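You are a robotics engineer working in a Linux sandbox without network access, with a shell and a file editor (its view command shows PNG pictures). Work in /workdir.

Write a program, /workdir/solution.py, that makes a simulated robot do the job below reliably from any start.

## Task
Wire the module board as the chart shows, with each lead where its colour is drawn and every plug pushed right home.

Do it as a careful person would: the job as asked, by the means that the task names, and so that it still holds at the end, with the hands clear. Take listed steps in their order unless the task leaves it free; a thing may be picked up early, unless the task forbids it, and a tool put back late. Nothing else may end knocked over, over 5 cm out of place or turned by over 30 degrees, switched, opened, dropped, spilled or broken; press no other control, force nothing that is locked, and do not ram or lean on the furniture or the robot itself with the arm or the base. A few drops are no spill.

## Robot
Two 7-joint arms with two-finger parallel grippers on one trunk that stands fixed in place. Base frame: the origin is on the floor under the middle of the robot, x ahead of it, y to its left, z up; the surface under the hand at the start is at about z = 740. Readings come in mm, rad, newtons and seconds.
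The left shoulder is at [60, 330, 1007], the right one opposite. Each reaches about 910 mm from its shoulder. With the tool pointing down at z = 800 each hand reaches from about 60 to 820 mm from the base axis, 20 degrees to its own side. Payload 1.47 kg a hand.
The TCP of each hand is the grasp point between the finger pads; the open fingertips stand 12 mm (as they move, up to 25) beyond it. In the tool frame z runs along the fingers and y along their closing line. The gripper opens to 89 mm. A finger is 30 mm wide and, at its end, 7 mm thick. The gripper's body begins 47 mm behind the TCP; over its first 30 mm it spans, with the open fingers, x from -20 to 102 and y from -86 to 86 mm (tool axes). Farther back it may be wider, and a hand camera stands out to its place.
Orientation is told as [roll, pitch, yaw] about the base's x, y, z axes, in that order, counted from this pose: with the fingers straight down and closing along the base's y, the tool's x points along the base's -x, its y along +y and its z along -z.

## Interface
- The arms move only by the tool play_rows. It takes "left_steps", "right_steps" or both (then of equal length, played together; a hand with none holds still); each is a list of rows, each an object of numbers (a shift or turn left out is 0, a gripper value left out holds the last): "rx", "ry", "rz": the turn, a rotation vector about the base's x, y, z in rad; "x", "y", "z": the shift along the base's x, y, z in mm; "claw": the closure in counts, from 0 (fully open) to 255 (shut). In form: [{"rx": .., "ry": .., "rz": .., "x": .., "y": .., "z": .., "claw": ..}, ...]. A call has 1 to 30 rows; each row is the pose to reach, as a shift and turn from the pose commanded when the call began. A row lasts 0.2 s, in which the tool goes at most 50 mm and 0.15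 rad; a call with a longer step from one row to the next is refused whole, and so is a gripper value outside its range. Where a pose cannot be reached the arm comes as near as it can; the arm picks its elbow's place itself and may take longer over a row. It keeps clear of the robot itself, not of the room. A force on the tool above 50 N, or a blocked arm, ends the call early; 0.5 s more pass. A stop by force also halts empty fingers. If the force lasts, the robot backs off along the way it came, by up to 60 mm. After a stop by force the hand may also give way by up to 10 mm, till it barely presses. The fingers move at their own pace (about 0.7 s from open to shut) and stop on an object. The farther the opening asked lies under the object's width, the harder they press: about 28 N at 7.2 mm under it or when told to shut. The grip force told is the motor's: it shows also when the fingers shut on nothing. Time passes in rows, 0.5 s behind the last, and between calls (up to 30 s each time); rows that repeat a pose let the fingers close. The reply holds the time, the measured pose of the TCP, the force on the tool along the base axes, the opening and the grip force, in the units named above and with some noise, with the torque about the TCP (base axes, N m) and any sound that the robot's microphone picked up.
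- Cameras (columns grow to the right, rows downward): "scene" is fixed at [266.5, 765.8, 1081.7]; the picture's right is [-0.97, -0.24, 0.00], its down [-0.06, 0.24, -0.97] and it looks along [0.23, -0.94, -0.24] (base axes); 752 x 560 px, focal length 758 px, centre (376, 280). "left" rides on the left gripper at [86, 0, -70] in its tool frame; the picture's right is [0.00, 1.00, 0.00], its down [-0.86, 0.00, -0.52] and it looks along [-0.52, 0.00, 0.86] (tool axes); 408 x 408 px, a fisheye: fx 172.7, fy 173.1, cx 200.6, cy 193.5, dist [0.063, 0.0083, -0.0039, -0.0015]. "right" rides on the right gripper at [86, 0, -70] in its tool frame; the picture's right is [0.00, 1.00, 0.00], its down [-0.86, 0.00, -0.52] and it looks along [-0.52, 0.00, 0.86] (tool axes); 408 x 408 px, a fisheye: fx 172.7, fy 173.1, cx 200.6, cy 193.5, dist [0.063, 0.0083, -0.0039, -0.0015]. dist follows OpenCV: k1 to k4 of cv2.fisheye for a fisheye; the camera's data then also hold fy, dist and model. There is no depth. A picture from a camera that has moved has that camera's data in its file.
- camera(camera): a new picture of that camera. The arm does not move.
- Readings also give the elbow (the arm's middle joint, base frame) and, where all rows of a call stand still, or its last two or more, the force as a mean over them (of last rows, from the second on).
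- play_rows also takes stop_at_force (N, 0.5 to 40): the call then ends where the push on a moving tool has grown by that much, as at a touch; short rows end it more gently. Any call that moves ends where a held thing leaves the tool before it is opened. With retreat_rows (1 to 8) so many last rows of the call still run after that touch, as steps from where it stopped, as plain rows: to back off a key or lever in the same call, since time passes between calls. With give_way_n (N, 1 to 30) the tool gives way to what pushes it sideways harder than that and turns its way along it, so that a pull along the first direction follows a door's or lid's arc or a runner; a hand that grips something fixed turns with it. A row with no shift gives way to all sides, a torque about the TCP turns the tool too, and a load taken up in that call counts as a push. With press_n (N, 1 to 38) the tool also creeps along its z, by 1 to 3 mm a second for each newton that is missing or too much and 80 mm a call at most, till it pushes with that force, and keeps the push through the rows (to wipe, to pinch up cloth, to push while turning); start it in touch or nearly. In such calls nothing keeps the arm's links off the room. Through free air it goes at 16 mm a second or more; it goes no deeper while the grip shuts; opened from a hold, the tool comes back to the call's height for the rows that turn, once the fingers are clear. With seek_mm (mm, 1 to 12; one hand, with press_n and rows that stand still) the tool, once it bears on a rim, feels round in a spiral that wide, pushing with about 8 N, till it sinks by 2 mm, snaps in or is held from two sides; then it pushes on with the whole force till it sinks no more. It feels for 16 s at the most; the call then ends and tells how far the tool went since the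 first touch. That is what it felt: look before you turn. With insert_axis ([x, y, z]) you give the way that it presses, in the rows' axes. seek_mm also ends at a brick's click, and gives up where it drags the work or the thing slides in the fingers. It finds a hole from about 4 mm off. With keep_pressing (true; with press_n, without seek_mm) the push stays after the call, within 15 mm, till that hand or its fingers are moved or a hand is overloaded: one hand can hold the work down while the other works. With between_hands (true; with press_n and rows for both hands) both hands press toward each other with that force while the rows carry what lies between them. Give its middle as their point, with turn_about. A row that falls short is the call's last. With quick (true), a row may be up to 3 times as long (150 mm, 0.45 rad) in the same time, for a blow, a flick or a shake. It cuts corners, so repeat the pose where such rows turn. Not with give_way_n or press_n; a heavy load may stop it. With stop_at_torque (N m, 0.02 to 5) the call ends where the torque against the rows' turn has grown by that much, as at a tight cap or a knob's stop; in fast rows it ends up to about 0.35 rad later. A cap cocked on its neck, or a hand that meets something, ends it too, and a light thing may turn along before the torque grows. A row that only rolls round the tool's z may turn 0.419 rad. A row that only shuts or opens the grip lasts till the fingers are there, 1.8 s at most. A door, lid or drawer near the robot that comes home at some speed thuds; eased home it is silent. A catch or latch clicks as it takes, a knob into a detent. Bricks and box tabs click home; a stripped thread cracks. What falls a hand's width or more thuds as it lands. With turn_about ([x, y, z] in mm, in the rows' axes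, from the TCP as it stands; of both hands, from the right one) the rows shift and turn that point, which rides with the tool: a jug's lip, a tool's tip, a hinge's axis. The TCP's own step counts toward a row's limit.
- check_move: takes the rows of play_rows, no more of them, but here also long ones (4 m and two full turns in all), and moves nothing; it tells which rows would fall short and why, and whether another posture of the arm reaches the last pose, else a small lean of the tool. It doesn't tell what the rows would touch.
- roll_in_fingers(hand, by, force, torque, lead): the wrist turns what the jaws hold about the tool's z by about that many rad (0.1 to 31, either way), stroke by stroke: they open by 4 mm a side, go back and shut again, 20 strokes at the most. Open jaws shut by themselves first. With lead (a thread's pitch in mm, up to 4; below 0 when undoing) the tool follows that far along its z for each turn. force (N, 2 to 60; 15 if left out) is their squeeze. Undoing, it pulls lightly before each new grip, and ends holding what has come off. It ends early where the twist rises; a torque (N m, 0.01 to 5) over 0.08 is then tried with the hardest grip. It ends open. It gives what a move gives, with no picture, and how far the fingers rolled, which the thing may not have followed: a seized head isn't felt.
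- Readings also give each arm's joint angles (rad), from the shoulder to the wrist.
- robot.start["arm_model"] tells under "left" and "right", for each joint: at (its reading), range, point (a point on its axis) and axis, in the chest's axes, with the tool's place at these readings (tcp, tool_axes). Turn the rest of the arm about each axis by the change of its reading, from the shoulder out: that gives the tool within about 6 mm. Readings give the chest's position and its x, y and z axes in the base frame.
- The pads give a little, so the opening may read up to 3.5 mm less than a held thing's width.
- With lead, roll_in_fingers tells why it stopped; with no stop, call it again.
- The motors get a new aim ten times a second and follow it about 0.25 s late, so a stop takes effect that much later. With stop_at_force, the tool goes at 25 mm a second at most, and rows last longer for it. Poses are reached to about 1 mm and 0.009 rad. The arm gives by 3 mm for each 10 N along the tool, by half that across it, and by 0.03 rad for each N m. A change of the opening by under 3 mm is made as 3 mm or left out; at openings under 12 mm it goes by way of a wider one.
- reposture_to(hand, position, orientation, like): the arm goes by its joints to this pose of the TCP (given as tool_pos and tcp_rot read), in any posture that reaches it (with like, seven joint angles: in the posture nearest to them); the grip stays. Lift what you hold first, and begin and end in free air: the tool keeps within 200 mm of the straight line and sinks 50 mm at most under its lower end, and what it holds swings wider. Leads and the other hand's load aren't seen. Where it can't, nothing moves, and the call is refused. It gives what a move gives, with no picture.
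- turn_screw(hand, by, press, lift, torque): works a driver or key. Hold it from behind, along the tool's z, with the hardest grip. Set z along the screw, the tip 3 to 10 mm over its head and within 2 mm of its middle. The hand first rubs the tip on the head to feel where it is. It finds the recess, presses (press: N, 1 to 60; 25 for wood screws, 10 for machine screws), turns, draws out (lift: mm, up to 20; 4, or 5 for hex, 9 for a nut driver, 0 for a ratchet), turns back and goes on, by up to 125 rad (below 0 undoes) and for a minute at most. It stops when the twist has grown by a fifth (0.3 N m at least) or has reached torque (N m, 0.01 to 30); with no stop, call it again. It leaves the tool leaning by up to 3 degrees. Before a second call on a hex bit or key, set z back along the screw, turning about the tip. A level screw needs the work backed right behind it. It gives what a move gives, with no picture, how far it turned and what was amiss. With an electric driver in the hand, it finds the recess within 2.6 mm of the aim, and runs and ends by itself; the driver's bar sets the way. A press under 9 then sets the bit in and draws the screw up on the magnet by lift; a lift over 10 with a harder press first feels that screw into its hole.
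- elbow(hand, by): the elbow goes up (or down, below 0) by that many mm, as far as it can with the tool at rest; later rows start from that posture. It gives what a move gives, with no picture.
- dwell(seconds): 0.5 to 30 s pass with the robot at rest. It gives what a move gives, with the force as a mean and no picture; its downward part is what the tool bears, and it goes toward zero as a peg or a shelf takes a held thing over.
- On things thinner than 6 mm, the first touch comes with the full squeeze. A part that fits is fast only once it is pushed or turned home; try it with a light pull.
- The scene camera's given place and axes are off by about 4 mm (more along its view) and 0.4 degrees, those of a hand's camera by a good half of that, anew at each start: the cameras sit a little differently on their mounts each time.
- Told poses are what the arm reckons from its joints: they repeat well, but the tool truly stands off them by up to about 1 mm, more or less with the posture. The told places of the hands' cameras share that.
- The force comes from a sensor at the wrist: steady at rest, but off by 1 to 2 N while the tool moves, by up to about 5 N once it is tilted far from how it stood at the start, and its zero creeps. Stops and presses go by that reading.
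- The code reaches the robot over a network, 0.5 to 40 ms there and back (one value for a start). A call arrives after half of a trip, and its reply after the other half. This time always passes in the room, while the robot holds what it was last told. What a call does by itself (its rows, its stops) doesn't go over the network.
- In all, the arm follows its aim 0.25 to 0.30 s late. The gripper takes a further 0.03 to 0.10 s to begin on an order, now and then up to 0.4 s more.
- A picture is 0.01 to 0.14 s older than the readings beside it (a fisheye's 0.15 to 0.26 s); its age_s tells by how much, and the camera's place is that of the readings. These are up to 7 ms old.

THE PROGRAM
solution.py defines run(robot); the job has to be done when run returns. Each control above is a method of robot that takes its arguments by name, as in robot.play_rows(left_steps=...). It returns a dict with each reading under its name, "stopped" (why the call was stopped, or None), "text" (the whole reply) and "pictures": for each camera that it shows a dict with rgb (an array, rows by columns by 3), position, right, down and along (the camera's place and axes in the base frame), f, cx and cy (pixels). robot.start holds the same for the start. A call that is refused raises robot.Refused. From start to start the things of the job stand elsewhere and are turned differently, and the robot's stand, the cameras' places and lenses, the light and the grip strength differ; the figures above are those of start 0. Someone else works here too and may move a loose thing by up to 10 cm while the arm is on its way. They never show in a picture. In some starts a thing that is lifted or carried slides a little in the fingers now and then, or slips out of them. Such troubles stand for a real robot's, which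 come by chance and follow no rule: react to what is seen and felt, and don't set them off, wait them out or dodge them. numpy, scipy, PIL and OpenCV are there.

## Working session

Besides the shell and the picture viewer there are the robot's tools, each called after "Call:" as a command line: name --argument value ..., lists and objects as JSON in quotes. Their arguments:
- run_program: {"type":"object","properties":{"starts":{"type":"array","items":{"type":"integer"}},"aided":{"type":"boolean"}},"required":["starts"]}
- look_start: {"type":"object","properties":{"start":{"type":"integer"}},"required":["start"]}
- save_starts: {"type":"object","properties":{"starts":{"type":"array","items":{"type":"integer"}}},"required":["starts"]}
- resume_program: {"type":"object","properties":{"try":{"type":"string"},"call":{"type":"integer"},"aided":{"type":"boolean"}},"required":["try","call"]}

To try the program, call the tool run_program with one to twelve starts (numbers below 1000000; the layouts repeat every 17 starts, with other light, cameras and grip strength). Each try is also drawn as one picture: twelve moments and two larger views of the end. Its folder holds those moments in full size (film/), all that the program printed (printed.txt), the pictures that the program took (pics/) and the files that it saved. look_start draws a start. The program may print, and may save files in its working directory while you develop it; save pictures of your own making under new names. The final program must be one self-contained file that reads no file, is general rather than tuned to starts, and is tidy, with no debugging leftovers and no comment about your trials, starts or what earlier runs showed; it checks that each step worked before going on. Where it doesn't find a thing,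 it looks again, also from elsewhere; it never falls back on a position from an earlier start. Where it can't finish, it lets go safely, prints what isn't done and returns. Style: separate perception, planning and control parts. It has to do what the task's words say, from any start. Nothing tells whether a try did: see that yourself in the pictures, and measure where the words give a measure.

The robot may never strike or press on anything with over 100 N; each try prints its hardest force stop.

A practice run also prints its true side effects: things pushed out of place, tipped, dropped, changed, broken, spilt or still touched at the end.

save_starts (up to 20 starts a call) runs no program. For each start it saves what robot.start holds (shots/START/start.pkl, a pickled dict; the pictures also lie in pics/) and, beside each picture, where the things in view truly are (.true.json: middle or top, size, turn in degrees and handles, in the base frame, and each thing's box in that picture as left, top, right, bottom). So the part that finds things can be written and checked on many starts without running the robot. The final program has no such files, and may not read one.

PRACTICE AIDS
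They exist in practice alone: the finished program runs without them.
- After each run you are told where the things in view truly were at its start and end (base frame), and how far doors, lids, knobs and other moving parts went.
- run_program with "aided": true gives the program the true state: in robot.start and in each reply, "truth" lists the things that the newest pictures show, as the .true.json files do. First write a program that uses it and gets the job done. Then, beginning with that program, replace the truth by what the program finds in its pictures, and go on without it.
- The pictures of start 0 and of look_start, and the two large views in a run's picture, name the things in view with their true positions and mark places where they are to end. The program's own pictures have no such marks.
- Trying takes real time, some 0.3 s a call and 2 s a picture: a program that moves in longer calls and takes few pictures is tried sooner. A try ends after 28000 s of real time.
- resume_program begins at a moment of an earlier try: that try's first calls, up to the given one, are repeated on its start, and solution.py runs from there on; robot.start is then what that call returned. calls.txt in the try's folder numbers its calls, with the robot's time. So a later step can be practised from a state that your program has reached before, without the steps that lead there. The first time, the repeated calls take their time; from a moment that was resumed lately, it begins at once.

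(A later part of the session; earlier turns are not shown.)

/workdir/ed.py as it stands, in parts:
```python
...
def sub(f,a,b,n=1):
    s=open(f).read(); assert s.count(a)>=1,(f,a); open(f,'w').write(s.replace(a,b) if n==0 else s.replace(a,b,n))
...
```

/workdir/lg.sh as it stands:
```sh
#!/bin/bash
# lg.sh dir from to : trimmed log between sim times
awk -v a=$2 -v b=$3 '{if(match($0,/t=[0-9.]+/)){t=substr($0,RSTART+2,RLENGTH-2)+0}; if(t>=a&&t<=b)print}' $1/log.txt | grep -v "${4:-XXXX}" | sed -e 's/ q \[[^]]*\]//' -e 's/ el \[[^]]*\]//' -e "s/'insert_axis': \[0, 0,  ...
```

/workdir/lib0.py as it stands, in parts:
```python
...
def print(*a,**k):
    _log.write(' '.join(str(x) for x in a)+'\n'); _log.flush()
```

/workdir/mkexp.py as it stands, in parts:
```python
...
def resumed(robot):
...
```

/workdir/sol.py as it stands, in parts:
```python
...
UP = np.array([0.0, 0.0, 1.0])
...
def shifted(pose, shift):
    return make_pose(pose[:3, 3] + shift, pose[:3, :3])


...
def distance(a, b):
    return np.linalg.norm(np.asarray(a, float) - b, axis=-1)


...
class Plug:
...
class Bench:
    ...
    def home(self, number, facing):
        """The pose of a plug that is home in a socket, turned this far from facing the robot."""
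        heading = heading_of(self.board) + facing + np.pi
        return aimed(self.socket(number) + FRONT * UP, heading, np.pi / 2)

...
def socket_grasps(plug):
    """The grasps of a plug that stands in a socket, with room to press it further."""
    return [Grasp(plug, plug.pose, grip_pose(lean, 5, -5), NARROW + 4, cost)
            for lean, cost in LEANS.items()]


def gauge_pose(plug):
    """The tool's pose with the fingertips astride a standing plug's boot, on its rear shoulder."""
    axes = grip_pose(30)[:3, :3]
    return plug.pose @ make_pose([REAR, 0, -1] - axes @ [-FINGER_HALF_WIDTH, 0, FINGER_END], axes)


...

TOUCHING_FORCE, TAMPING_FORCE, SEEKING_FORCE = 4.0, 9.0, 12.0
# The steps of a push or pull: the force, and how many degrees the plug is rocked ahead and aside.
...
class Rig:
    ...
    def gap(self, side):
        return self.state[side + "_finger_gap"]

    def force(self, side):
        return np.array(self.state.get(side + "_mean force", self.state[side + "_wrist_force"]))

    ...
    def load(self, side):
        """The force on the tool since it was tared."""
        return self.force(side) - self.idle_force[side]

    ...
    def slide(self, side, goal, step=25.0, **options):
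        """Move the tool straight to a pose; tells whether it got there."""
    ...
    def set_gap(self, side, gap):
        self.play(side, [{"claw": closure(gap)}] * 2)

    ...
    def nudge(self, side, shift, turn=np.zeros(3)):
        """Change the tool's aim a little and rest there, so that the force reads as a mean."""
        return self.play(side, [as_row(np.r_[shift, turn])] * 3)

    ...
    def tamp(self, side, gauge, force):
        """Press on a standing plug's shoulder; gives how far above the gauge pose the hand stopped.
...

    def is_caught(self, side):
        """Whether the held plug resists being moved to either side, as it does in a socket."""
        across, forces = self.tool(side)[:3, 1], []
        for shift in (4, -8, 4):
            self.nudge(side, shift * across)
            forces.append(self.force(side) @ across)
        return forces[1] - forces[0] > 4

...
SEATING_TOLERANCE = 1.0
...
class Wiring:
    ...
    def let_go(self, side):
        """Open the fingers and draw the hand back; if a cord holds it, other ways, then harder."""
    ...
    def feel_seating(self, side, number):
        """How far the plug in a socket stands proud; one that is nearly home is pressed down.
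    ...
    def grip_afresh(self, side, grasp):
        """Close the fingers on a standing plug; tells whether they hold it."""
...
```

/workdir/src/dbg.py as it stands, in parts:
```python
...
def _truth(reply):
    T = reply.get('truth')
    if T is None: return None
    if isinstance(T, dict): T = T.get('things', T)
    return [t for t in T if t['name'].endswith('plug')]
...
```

```bash
cd /workdir && cat mkexp.py && cat e41.py && cat build.py && cat ed.py && ./lg.sh runs/040_start67 120 162 | head -60; awk '$2>135 && $2<162' runs/040_start67/calls.txt
```

```text
import sys,subprocess,pickle
# mkexp.py rundir body.py : solution.py = library + embedded state + experiment body
subprocess.run(['python3','build.py'])
st=open(sys.argv[1]+'/state.pkl','rb').read()
src=open('sol.py').read()+'\nSTATE=pickle.loads(%r)\n'%st+'''
def resumed(robot):
    board,mounts,whites,start=STATE
    now=robot.start
    class P:
        Refused=robot.Refused
        def __getattr__(s,k): return getattr(robot,k)
    p=P(); p.start=start
    w=Wiring(p); w.rig.state=now if 'time' in now and 'left_tool_pos' in now else robot.dwell(seconds=0.5)
    w.bench=Bench(board,('red','yellow','red','blue','yellow','green','blue','black','green','black')); w.mounts=mounts; w.whites=whites
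    return w
'''+open(sys.argv[2]).read()+'''
_exp=run
def run(robot):
    try: _exp(robot)
    except Exception: log(traceback.format_exc()); print('CRASH',traceback.format_exc()[-400:])
'''
open('solution.py','w').write(src)
from ed import *
between(p4,'    def tamp(','    def is_caught(','''    def tamp(self, side, gauge, force):
        """Press on a standing plug's shoulder; gives how far above the gauge pose the hand stopped.

        It gives None if the fingertips stuck on the boot or a cord, or slid off the shoulder.
        """
        self.set_gap(side, min(max(self.gap(side), HELD_GAP) + 6, NARROW + 4))
        self.slide(side, shifted(gauge, 9 * UP), stop_at_force=6)
        self.set_gap(side, ASTRIDE)
        self.slide(side, shifted(gauge, -9 * UP), step=1.2, stop_at_force=force)
        log("  TAMPED", round((self.tool(side) - gauge)[2, 3], 1), self.gap(side))  #DBG
        return (self.tool(side) - gauge)[2, 3] if abs(self.gap(side) - ASTRIDE) < 1.7 else None

''')
between(p5,'        proud = self.rig.tamp(side, gauge, TOUCHING_FORCE)','    def plug_in(','''        last = None
        for _ in range(6):
            nearly = last is not None and abs(last - SEATING_TOLERANCE) < 0.3
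            proud = self.rig.tamp(side, gauge, TAMPING_FORCE if nearly else TOUCHING_FORCE)
            if proud is None:
                continue
            if last is not None and (min(proud, last) > 1.5 * SEATING_TOLERANCE or abs(proud - last) < 0.5):
                return proud
            last = proud
        return np.inf if last is None else last

    def grip_afresh(self, side, grasp):
        """Close the fingers on a standing plug; tells whether it is there."""
        rig = self.rig
        rig.set_gap(side, grasp.opening)
        rig.slide(side, grasp.tool(), step=5, stop_at_force=10)
        rig.rest()
        rig.tare(side)
        rig.set_gap(side, 0)
        rig.snapped = False
        return rig.holds(side)

    def clear_under(self, side, number, home, attempt):
        """Clear the socket under the held plug of cords and enter it again, or else lay the plug down."""
        rig = self.rig
        log("NO: CURE")  #DBG
        self.look("scene"), self.look(side)  #DBG
        rig.rake(side, 55 + 8 * attempt)
        self.look("scene"), self.look(side)  #DBG
        self.shake_out(side, number, home, attempt)
        if self.enter(side, home, True):
            return True
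        rig.slide(side, shifted(home, 30 * UP - 90 * self.bench.board[:3, 0]))
        rig.slide(side, shifted(rig.tool(side), -60 * UP), step=5, stop_at_force=4)
        return False

    def press_home(self, side, number, latched):
        """See that the plug in a socket is right home, and let go of it.

        A plug that has not latched is gripped afresh and pushed again, as is one that was home before.
        Any other that stands proud has a cord under it, and is taken out while the socket is cleared.
        """
        rig, plug, mouth = self.rig, self.bench.seated[number], self.bench.socket(number)
        grasp, present, home = socket_grasps(plug)[0], True, False
        for attempt in range(7):
            proud = self.feel_seating(side, number) if latched else np.inf
            present, home = proud > -2 * SEATING_TOLERANCE, proud < SEATING_TOLERANCE
            if home or attempt == 6 or not (present := self.grip_afresh(side, grasp)):
                break
            if plug in self.proven:
                log("NO: SHOVE")  #DBG
                if home := not rig.push(side, mouth):
                    break
                self.proven.remove(plug)
            elif not latched and attempt % 3 < 2:
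                rig.pull(side, mouth, 2.5)
                rig.seek(side)
                latched = rig.push(side, mouth)
            elif not rig.pull(side, mouth, NOSE_LENGTH + 6):
                log("NO: stuck")  #DBG
                latched = True
            elif present := self.clear_under(side, number, grasp.tool(), attempt):
                latched = rig.push(side, mouth)
            else:
                break
        self.unsure.add(number)
        if not present:
            log("NO PLUG in", number, rig.gap(side))  #DBG
            del self.bench.seated[number]
        elif home:
            self.unsure.remove(number)
            self.proven.add(plug)
        self.let_go(side)

''')
sub(p5,'        self.unsure = set()\n','        self.unsure, self.proven = set(), set()\n')
sub(p5,'''            rig.slide(side, shifted(start, 25 * back)''','''            self.unsure.update(self.bench.seated)
            rig.slide(side, shifted(start, 25 * back)''')
sub(p5,'''        for passed, (tool, _) in enumerate(job.route[1:3]):
            if not rig.slide(job.side, tool, step=8, stop_at_force=CORD_PULL_LIMIT):
''','''        for passed, (tool, joints) in enumerate(job.route[1:3]):
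            lifted = rig.slide(job.side, tool, step=8, stop_at_force=CORD_PULL_LIMIT)
            if not lifted and (rig.state["stopped"] or not rig.swing(job.side, joints, tool)):
''')
import sys,glob,re
final='final' in sys.argv
out=''
for f in sorted(glob.glob('/workdir/src/p[0-9].py')):
    out+=open(f).read()
if final:
    out=''.join(l for l in out.splitlines(True) if '#DBG' not in l)
else:
    out+=open('/workdir/src/dbg.py').read()
open('/workdir/sol.py','w').write(out)
if 'put' in sys.argv or final: open('/workdir/solution.py','w').write(out)
p1,p2,p3,p4,p5=['src/p%d.py'%i for i in range(1,6)]
def sub(f,a,b,n=1):
    s=open(f).read(); assert s.count(a)>=1,(f,a); open(f,'w').write(s.replace(a,b) if n==0 else s.replace(a,b,n))
def between(f,a,b,new):
    s=open(f).read(); i=s.index(a); j=s.index(b,i) if b else len(s); open(f,'w').write(s[:i]+new+s[j:])
 t=120.9 l rows7 [627.5 123.5 808.3] F [0.34 3.56 6.] g14.1 {'press_n': 12.0, 'seek_mm': 6} went [-0.6, 0.2, -6.1]|STOP sank
 t=122.0 l rows3 [627.5 123. 808.3] F [-1.09 7.95 3.39] g14.1 
 t=123.2 l rows3 [627.4 123.9 808.5] F [1.9 1.24 1.23] g14.1 
 t=124.3 l rows3 [627.5 123.6 808.5] F [1.48 3.16 1.43] g14.1 
 t=125.5 l rows3 [628.3 123.6 809.] F [-3.54 6.18 8.28] g14.1 
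 t=126.7 l rows3 [628.5 123.7 809.] F [-5.67 6.85 13.67] g14.1 
 t=127.8 l rows3 [628.2 124.2 808.6] F [-4.1 6.09 16.09] g14.1 
 t=129.0 l rows3 [628.3 123.8 808.4] F [-4.39 6.26 18.91] g14.1 
 t=130.1 l rows3 [628.4 123.8 808.3] F [-2.2 5.06 19.26] g14.1 
 t=131.3 l rows3 [629.1 123.7 808.5] F [-1.89 4.87 18.93] g14.1 
 t=132.4 l rows3 [629.4 124. 809.2] F [-3.12 4.99 20.17] g14.1 
 t=133.6 l rows3 [626.3 123.6 803.3] F [2.04 3.73 16.04] g14.1 heard: snap
 t=135.1 l rows5 [626.5 123.6 803.8] F [-0.13 4.29 5.04] g14.1 
PRESSED True True [-0.8 -1.7 -0.3]
 t=136.7 l rows2 [626.7 123.6 804.5] F [1.24 4.04 2.89] g20.0 
 t=138.8 l rows2 [637.4 125.6 837.6] F [0.8 4.7 0.8] g20.0 {'stop_at_force': 6} 
 t=139.9 l rows2 [637.5 125.6 837.6] F [0.77 4.46 0.9] g9.9 
 t=142.1 l rows13 [638. 125. 831.4] F [0.5 4.6 1.4] g10.3 {'stop_at_force': 4.0} STOP force
 TAMPED 0.3 10.3
 t=143.3 l rows2 [638.1 125.4 831.4] F [0.81 4.42 1.01] g20.5 
 t=144.2 l rows1 [638.1 125.6 840.2] F [1.3 4.1 0.9] g20.5 {'stop_at_force': 6} 
 t=145.3 l rows2 [638.2 125.9 840.] F [0.98 4.12 0.97] g10.3 
 t=148.0 l rows15 [638.5 124.7 831.4] F [0.4 4.1 1.9] g10.3 {'stop_at_force': 4.0} STOP force
 TAMPED 0.3 10.3
 t=149.2 l rows2 [638.5 125. 831.4] F [0.52 4.35 1.26] g30.4 
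 t=155.5 l rows29 [567.9 124.6 887.6] F [1.1 4.2 1.2] g30.4 {'stop_at_force': 3.5} 
 t=157.9 l swing [406.7 94.5 875.2] F [0.3 2.4 0.5] g30.4 dq0.02 
 PIC 18 left
 PIC 19 scene
SURVEY red [-146. 247. -29.] h2 p-0 m0.82 err [-2.2 2.7 -0.3] tilt 90
SURVEY red [-144. 201. -29.] h3 p-0 m0.82 err [-1.5 2.7 -0.3] tilt 90
SURVEY yellow [-145. -87. -26.] h-150 p12 m0.81 err [-6.4 1.1 1.9] tilt 86
SURVEY yellow [-137. -117. -29.] h2 p-0 m0.86 err [-0.5 1.9 -0.3] tilt 90
SURVEY green [-85. -195. -29.] h-3 p-0 m0.83 err [0.5 2.4 -0.3] tilt 90
SURVEY green [-87. -240. -29.] h-2 p-0 m0.82 err [-0.3 2.9 -0.3] tilt 90
SURVEY blue [-93. 35. -22.] h-143 p22 m0.85 err [-1.1 2.6 1.] tilt 69
SURVEY black [-109. 130. -29.] h26 p-0 m0.82 err [-2.1 2.1 -0.3] tilt 90
SURVEY black [-90. 89. -29.] h25 p-0 m0.81 err [-1.2 1.6 -0.3] tilt 90
JOB t=159 blue [-93. 35. -22.] h-143 p22 l lean30 d5 a-2 r0 o30 -> 6 f0 turn-37 c1.1
95 135.1 s play_rows
96 136.7 s play_rows
97 138.8 s play_rows
98 139.9 s play_rows
99 142.1 s play_rows
100 143.3 s play_rows
101 144.2 s play_rows
102 145.3 s play_rows
103 148.0 s play_rows
104 149.2 s play_rows
105 155.5 s play_rows
106 157.9 s reposture_to
107 158.9 s dwell
108 158.9 s camera
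109 159.0 s camera
```

```bash
cd /workdir && grep -E "JOB|FELT" runs/040_start67/log.txt | head -5 && cat > x12.py <<'E'
def run(robot):
    w=resumed(robot); rig=w.rig; side='left'
    tool=rig.tool(side)
    def z():
        r=robot.camera(camera='scene'); T=_truth(r)
        q=min(T,key=lambda t:distance(t['centre'],tool[:3,3])); return q['centre'],q.get('tilt')
    print('start',tool[:3,3],z())
    gauge=shifted(tool,-0.3*UP)
    for f in (4,4,9,4,9,4,13,4,17,4):
        p=rig.tamp(side,gauge,f)
        print(f,None if p is None else round(p,2),rig.gap(side),rig.force(side),z(),rig.snapped,rig.popped)
E
python3 mkexp.py runs/040_start67 x12.py
```

```text
FELT left 775.61 True
FELT right 775.69 True
JOB t=73 blue [-147.   26.  -29.] h24 p-0 l lean30 d0 a-1 r0 o30 -> 3 f0  turn156 c3.4
  REJOB t=86 blue [-147.   27.  -29.] h24 p-0 l lean30 d0 a-1 r0 o30 -> 3 f0  turn157 c3.4
  REJOB t=93 blue [-148.   27.  -29.] h23 p-0 l lean30 d0 a-1 r0 o30 -> 3 f0  turn157 c3.4
```

Call:
resume_program --try "040_start67" --call 103 --aided true

```text
start 67: the program ran to its end; ended at 212 s after 51 calls; force stops 0; side effects: wt blue lead a is still touched; picture: runs/046_start67/film.png
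truly, at the start (base frame, mm): red lead middle [407.0, 269.0, 743.0]; red plug middle [507.0, 295.0, 747.0], turned -88.0 degrees; red plug middle [508.0, 249.0, 747.0], turned -88.0 degrees; yellow lead middle [417.0, -66.0, 757.0]; yellow plug middle [514.0, -37.0, 748.0], turned -161.0 degrees; yellow plug middle [516.0, -68.0, 747.0], turned -22.0 degrees; green lead middle [468.0, -166.0, 743.0]; green plug middle [568.0, -146.0, 747.0], turned -92.0 degrees; green plug middle [567.0, -192.0, 747.0], turned -92.0 degrees; black lead middle [463.0, 116.0, 743.0]; black plug middle [544.0, 179.0, 747.0], turned -65.0 degrees; black plug middle [563.0, 138.0, 747.0], turned -65.0 degrees; blue lead middle [415.0, 19.0, 743.0]; blue plug middle [505.0, 76.0, 747.0], turned -66.0 degrees; blue plug middle [512.0, 32.0, 747.0], turned -67.0 degrees
truly, at the end (base frame, mm): red lead middle [407.0, 269.0, 743.0]; red plug middle [507.0, 295.0, 747.0], turned -88.0 degrees; red plug middle [508.0, 249.0, 747.0], turned -88.0 degrees; yellow lead middle [417.0, -66.0, 757.0]; yellow plug middle [514.0, -37.0, 748.0], turned -161.0 degrees; yellow plug middle [516.0, -68.0, 747.0], turned -22.0 degrees; green lead middle [468.0, -166.0, 743.0]; green plug middle [568.0, -146.0, 747.0], turned -92.0 degrees; green plug middle [567.0, -192.0, 747.0], turned -92.0 degrees; black lead middle [462.0, 117.0, 743.0]; black plug middle [544.0, 179.0, 747.0], turned -65.0 degrees; black plug middle [563.0, 138.0, 747.0], turned -65.0 degrees; blue lead middle [670.0, 135.0, 798.0]; blue plug middle [652.0, 124.0, 788.0], turned 91.0 degrees; blue plug middle [560.0, 83.0, 753.0], turned 99.0 degrees; wiring chart middle [913.0, 112.0, 873.0], turned -86.0 degrees
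start [638.3 124.6 831.5] ([652.0, 124.0, 789.0], 1)
4 0.1 10.8 [0.8 4.7 2.3] ([652.0, 123.0, 789.0], 2) False False
4 0.1 9.7 [0.3 4.  2.2] ([652.0, 124.0, 788.0], 1) False False
9 -0.1 9.2 [1.1 4.7 2.1] ([653.0, 124.0, 788.0], 1) False False
4 0.0 10.3 [1.  4.5 2.2] ([652.0, 124.0, 788.0], 1) False False
9 -0.4 10.8 [0.1 5.1 3. ] ([652.0, 123.0, 788.0], 1) False False
4 0.0 9.7 [0.5 4.7 2.5] ([652.0, 124.0, 788.0], 1) False False
13 -0.3 9.7 [-0.4  5.1  3.5] ([653.0, 124.0, 788.0], 1) False False
4 0.0 9.2 [0.2 4.8 2.5] ([652.0, 124.0, 788.0], 1) False False
17 -0.6 8.4 [-4.2  6.1 14.1] ([653.0, 124.0, 788.0], 2) False False
4 0.2 8.8 [0.4 4.3 2.4] ([652.0, 124.0, 788.0], 1) False False
```

```bash
cd /workdir && cat > x12.py <<'E'
def run(robot):
    w=resumed(robot); rig=w.rig; side='left'
    tool=rig.tool(side)
    def z():
        r=robot.camera(camera='scene'); T=_truth(r)
        q=min(T,key=lambda t:distance(t['centre'],tool[:3,3])); return q['centre'][2]
    gauge=shifted(tool,-0.3*UP)
    plug=min((Plug('blue',w.bench.home(3,f)) for f in (0,)),key=lambda p:distance(gauge_pose(p)[:3,3],gauge[:3,3]))
    print('gauge off',(gauge_pose(plug)-gauge)[:3,3])
    grasp=socket_grasps(plug)[0]
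    def feel(f=4):
        p=rig.tamp(side,gauge,f); return None if p is None else round(float(p),2)
    for pull,firm in ((2,9),(3,9),(4,9),(5,12),(6,12),(7,9)):
        if not w.grip_afresh(side,grasp): print('no grip'); return
        for k in range(pull): rig.nudge(side,1.0*UP)
        F=rig.load(side)[2]; z0=z()
        rig.set_gap(side,22); z1=z()
        a=feel(); z2=z(); b=feel(); z3=z()
        rig.slide(side,shifted(gauge,-9*UP),step=1.2,stop_at_force=firm); c=(rig.tool(side)-gauge)[2,3]; z4=z()
        d=feel()
        print('pull',pull,'F%.1f'%F,z0,z1,'| light',a,z2,b,z3,'| firm',firm,'%.2f'%c,z4,'| light',d,z(),rig.snapped,rig.popped)
        if rig.popped: break
E
python3 mkexp.py runs/040_start67 x12.py
```

```text
(no output)
```

Call:
resume_program --try "040_start67" --call 103 --aided true

```text
start 67: the program ran to its end; ended at 348 s after 171 calls; force stops 0; side effects: wt blue lead a is still touched; picture: runs/047_start67/film.png
truly, at the start (base frame, mm): red lead middle [407.0, 269.0, 743.0]; red plug middle [507.0, 295.0, 747.0], turned -88.0 degrees; red plug middle [508.0, 249.0, 747.0], turned -88.0 degrees; yellow lead middle [417.0, -66.0, 757.0]; yellow plug middle [514.0, -37.0, 748.0], turned -161.0 degrees; yellow plug middle [516.0, -68.0, 747.0], turned -22.0 degrees; green lead middle [468.0, -166.0, 743.0]; green plug middle [568.0, -146.0, 747.0], turned -92.0 degrees; green plug middle [567.0, -192.0, 747.0], turned -92.0 degrees; black lead middle [463.0, 116.0, 743.0]; black plug middle [544.0, 179.0, 747.0], turned -65.0 degrees; black plug middle [563.0, 138.0, 747.0], turned -65.0 degrees; blue lead middle [415.0, 19.0, 743.0]; blue plug middle [505.0, 76.0, 747.0], turned -66.0 degrees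; blue plug middle [512.0, 32.0, 747.0], turned -67.0 degrees
truly, at the end (base frame, mm): red lead middle [407.0, 269.0, 743.0]; red plug middle [507.0, 295.0, 747.0], turned -88.0 degrees; red plug middle [508.0, 249.0, 747.0], turned -88.0 degrees; yellow lead middle [417.0, -66.0, 757.0]; yellow plug middle [514.0, -37.0, 748.0], turned -161.0 degrees; yellow plug middle [516.0, -68.0, 747.0], turned -22.0 degrees; green lead middle [468.0, -166.0, 743.0]; green plug middle [568.0, -146.0, 747.0], turned -92.0 degrees; green plug middle [567.0, -192.0, 747.0], turned -92.0 degrees; black lead middle [462.0, 117.0, 743.0]; black plug middle [544.0, 179.0, 747.0], turned -65.0 degrees; black plug middle [563.0, 138.0, 747.0], turned -65.0 degrees; blue lead middle [670.0, 135.0, 798.0]; blue plug middle [652.0, 124.0, 788.0], turned 87.0 degrees; blue plug middle [560.0, 83.0, 753.0], turned 101.0 degrees; wiring chart middle [913.0, 112.0, 873.0], turned -86.0 degrees
gauge off [ 0.04  0.76 -0.06]
pull 2 F-1.8 789.0 789.0 | light -0.1 788.0 0.0 788.0 | firm 9 0.10 788.0 | light -0.2 788.0 False False
pull 3 F-4.1 788.0 788.0 | light -0.2 788.0 -0.1 788.0 | firm 9 -0.40 788.0 | light -0.1 788.0 False False
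pull 4 F-5.5 790.0 790.0 | light 1.5 790.0 1.4 790.0 | firm 9 1.00 789.0 | light 1.2 789.0 False False
pull 5 F-5.4 790.0 790.0 | light 1.4 790.0 1.0 790.0 | firm 12 -0.50 788.0 | light 0.0 788.0 False False
pull 6 F-5.6 789.0 789.0 | light 1.1 789.0 0.5 789.0 | firm 12 -0.20 788.0 | light 0.0 788.0 False False
pull 7 F-7.7 790.0 790.0 | light 2.1 790.0 2.2 790.0 | firm 9 -0.20 788.0 | light -0.2 788.0 False False
```

```bash
cd /workdir && diff -r src old/src_043 && grep -n "TAMPING_FORCE\|SEEKING_FORCE" src/p*.py && cat > e42.py <<'E'
from ed import *
sub(p4,'TOUCHING_FORCE, TAMPING_FORCE, SEEKING_FORCE = 4.0, 9.0, 12.0',
       'TOUCHING_FORCE, TAMPING_FORCE, SETTLING_FORCE, SEEKING_FORCE = 4.0, 9.0, 12.0, 12.0')
sub(p4,'''    def is_caught(self, side):''','''    def settle(self, side):
        """Press firmly on the plug under the fingertips, which friction may hold a little high."""
        self.slide(side, shifted(self.tool(side), -12 * UP), step=1.2, stop_at_force=SETTLING_FORCE)
        log("  SETTLED", bool(self.state["stopped"]), self.gap(side), self.force(side))  #DBG

    def is_caught(self, side):''')
sub(p5,'''                                     or abs(proud - last) < 0.5):
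                return proud
''','''                                     or abs(proud - last) < 0.5):
                if abs(proud) < SEATING_TOLERANCE:
                    self.rig.settle(side)
                return proud
''')
E
python3 e42.py && cat > x12.py <<'E'
def run(robot):
    w=resumed(robot); rig=w.rig; side='left'
    tool=rig.tool(side)
    def z():
        r=robot.camera(camera='scene'); T=_truth(r)
        q=min(T,key=lambda t:distance(t['centre'],tool[:3,3])); return q['centre'][2]
    plug=Plug('blue',w.bench.home(3,0)); w.bench.seated[3]=plug
    w.rim_heights['left']=775.61
    grasp=socket_grasps(plug)[0]
    for pull in (2,3,3.3,3.6,4,4,3.5,3.5):
        if not w.grip_afresh(side,grasp): print('no grip'); return
        for k in range(4): rig.nudge(side,pull/4*UP)
        rig.set_gap(side,22); z1=z()
        p=w.feel_seating(side,3)
        print('pull',pull,z1,'proud %.2f'%p,'then %.2f'%(rig.tool(side)-gauge_pose(plug))[2,3],z(),bool(rig.state['stopped']),rig.gap(side),rig.force(side),rig.popped)
        if rig.popped: break
    w.let_go(side); print(z())
E
python3 mkexp.py runs/040_start67 x12.py
```

```text
src/p4.py:7:TOUCHING_FORCE, TAMPING_FORCE, SEEKING_FORCE = 4.0, 9.0, 12.0
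src/p4.py:128:        return not self.play(side, [{}] * 7, press_n=SEEKING_FORCE, insert_axis=[0, 0, -1],
src/p5.py:409:            proud = self.rig.tamp(side, gauge, TAMPING_FORCE if nearly else TOUCHING_FORCE)
```

Call:
resume_program --try "040_start67" --call 103 --aided true

```text
start 67: the program ran to its end; ended at 387 s after 171 calls; force stops 0; side effects: none; picture: runs/048_start67/film.png
truly, at the start (base frame, mm): red lead middle [407.0, 269.0, 743.0]; red plug middle [507.0, 295.0, 747.0], turned -88.0 degrees; red plug middle [508.0, 249.0, 747.0], turned -88.0 degrees; yellow lead middle [417.0, -66.0, 757.0]; yellow plug middle [514.0, -37.0, 748.0], turned -161.0 degrees; yellow plug middle [516.0, -68.0, 747.0], turned -22.0 degrees; green lead middle [468.0, -166.0, 743.0]; green plug middle [568.0, -146.0, 747.0], turned -92.0 degrees; green plug middle [567.0, -192.0, 747.0], turned -92.0 degrees; black lead middle [463.0, 116.0, 743.0]; black plug middle [544.0, 179.0, 747.0], turned -65.0 degrees; black plug middle [563.0, 138.0, 747.0], turned -65.0 degrees; blue lead middle [415.0, 19.0, 743.0]; blue plug middle [505.0, 76.0, 747.0], turned -66.0 degrees; blue plug middle [512.0, 32.0, 747.0], turned -67.0 degrees
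truly, at the end (base frame, mm): red lead middle [407.0, 269.0, 743.0]; red plug middle [507.0, 295.0, 747.0], turned -88.0 degrees; red plug middle [508.0, 249.0, 747.0], turned -88.0 degrees; yellow lead middle [417.0, -66.0, 757.0]; yellow plug middle [514.0, -37.0, 748.0], turned -161.0 degrees; yellow plug middle [516.0, -68.0, 747.0], turned -22.0 degrees; green lead middle [468.0, -166.0, 743.0]; green plug middle [568.0, -146.0, 747.0], turned -92.0 degrees; green plug middle [567.0, -192.0, 747.0], turned -92.0 degrees; black lead middle [462.0, 117.0, 743.0]; black plug middle [544.0, 179.0, 747.0], turned -65.0 degrees; black plug middle [563.0, 138.0, 747.0], turned -65.0 degrees; blue lead middle [670.0, 134.0, 798.0]; blue plug middle [652.0, 123.0, 788.0], turned 89.0 degrees; blue plug middle [560.0, 83.0, 753.0], turned 100.0 degrees; wiring chart middle [913.0, 112.0, 873.0], turned -86.0 degrees
pull 2 789.0 proud 0.10 then -0.24 788.0 True 8.8 [0.6 3.8 3. ] False
pull 3 789.0 proud 0.30 then 0.16 788.0 True 10.3 [-0.2  3.9  2.8] False
pull 3.3 788.0 proud -0.00 then -0.34 788.0 True 10.3 [-0.6  4.5  3.2] False
pull 3.6 788.0 proud -0.00 then -0.34 788.0 True 10.3 [0.1 4.6 3.1] False
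pull 4 788.0 proud -0.00 then -0.34 788.0 True 10.3 [-0.4  4.6  3.2] False
pull 4 790.0 proud 0.80 then 0.06 788.0 True 9.2 [-0.4  3.3  3.3] False
pull 3.5 788.0 proud -0.00 then -0.34 788.0 True 10.8 [0.  4.6 3.6] False
pull 3.5 789.0 proud 0.50 then 0.16 788.0 True 10.3 [-0.1  4.3  2.7] False
788.0
```

```bash
cd /workdir && python3 build.py final && python3 lint.py; python3 -c "import ast;ast.parse(open('solution.py').read())" && diff solution.py old/final_043.py; awk 'length>100' solution.py | wc -l; cp solution.py old/final_049.py && rm -rf old/src_049 && cp -r src old/src_049; df -h /workdir | tail -1
```

```text
unused top ['run']
1174c1174
< TOUCHING_FORCE, TAMPING_FORCE, SETTLING_FORCE, SEEKING_FORCE = 4.0, 9.0, 12.0, 12.0
---
> TOUCHING_FORCE, TAMPING_FORCE, SEEKING_FORCE = 4.0, 9.0, 12.0
1368,1371d1367
<     def settle(self, side):
<         """Press firmly on the plug under the fingertips, which friction may hold a little high."""
<         self.slide(side, shifted(self.tool(side), -12 * UP), step=1.2, stop_at_force=SETTLING_FORCE)
< 
1797,1798d1792
<                 if abs(proud) < SEATING_TOLERANCE:
<                     self.rig.settle(side)
0
/dev/vda        252G  8.9G   73G  11% /
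```

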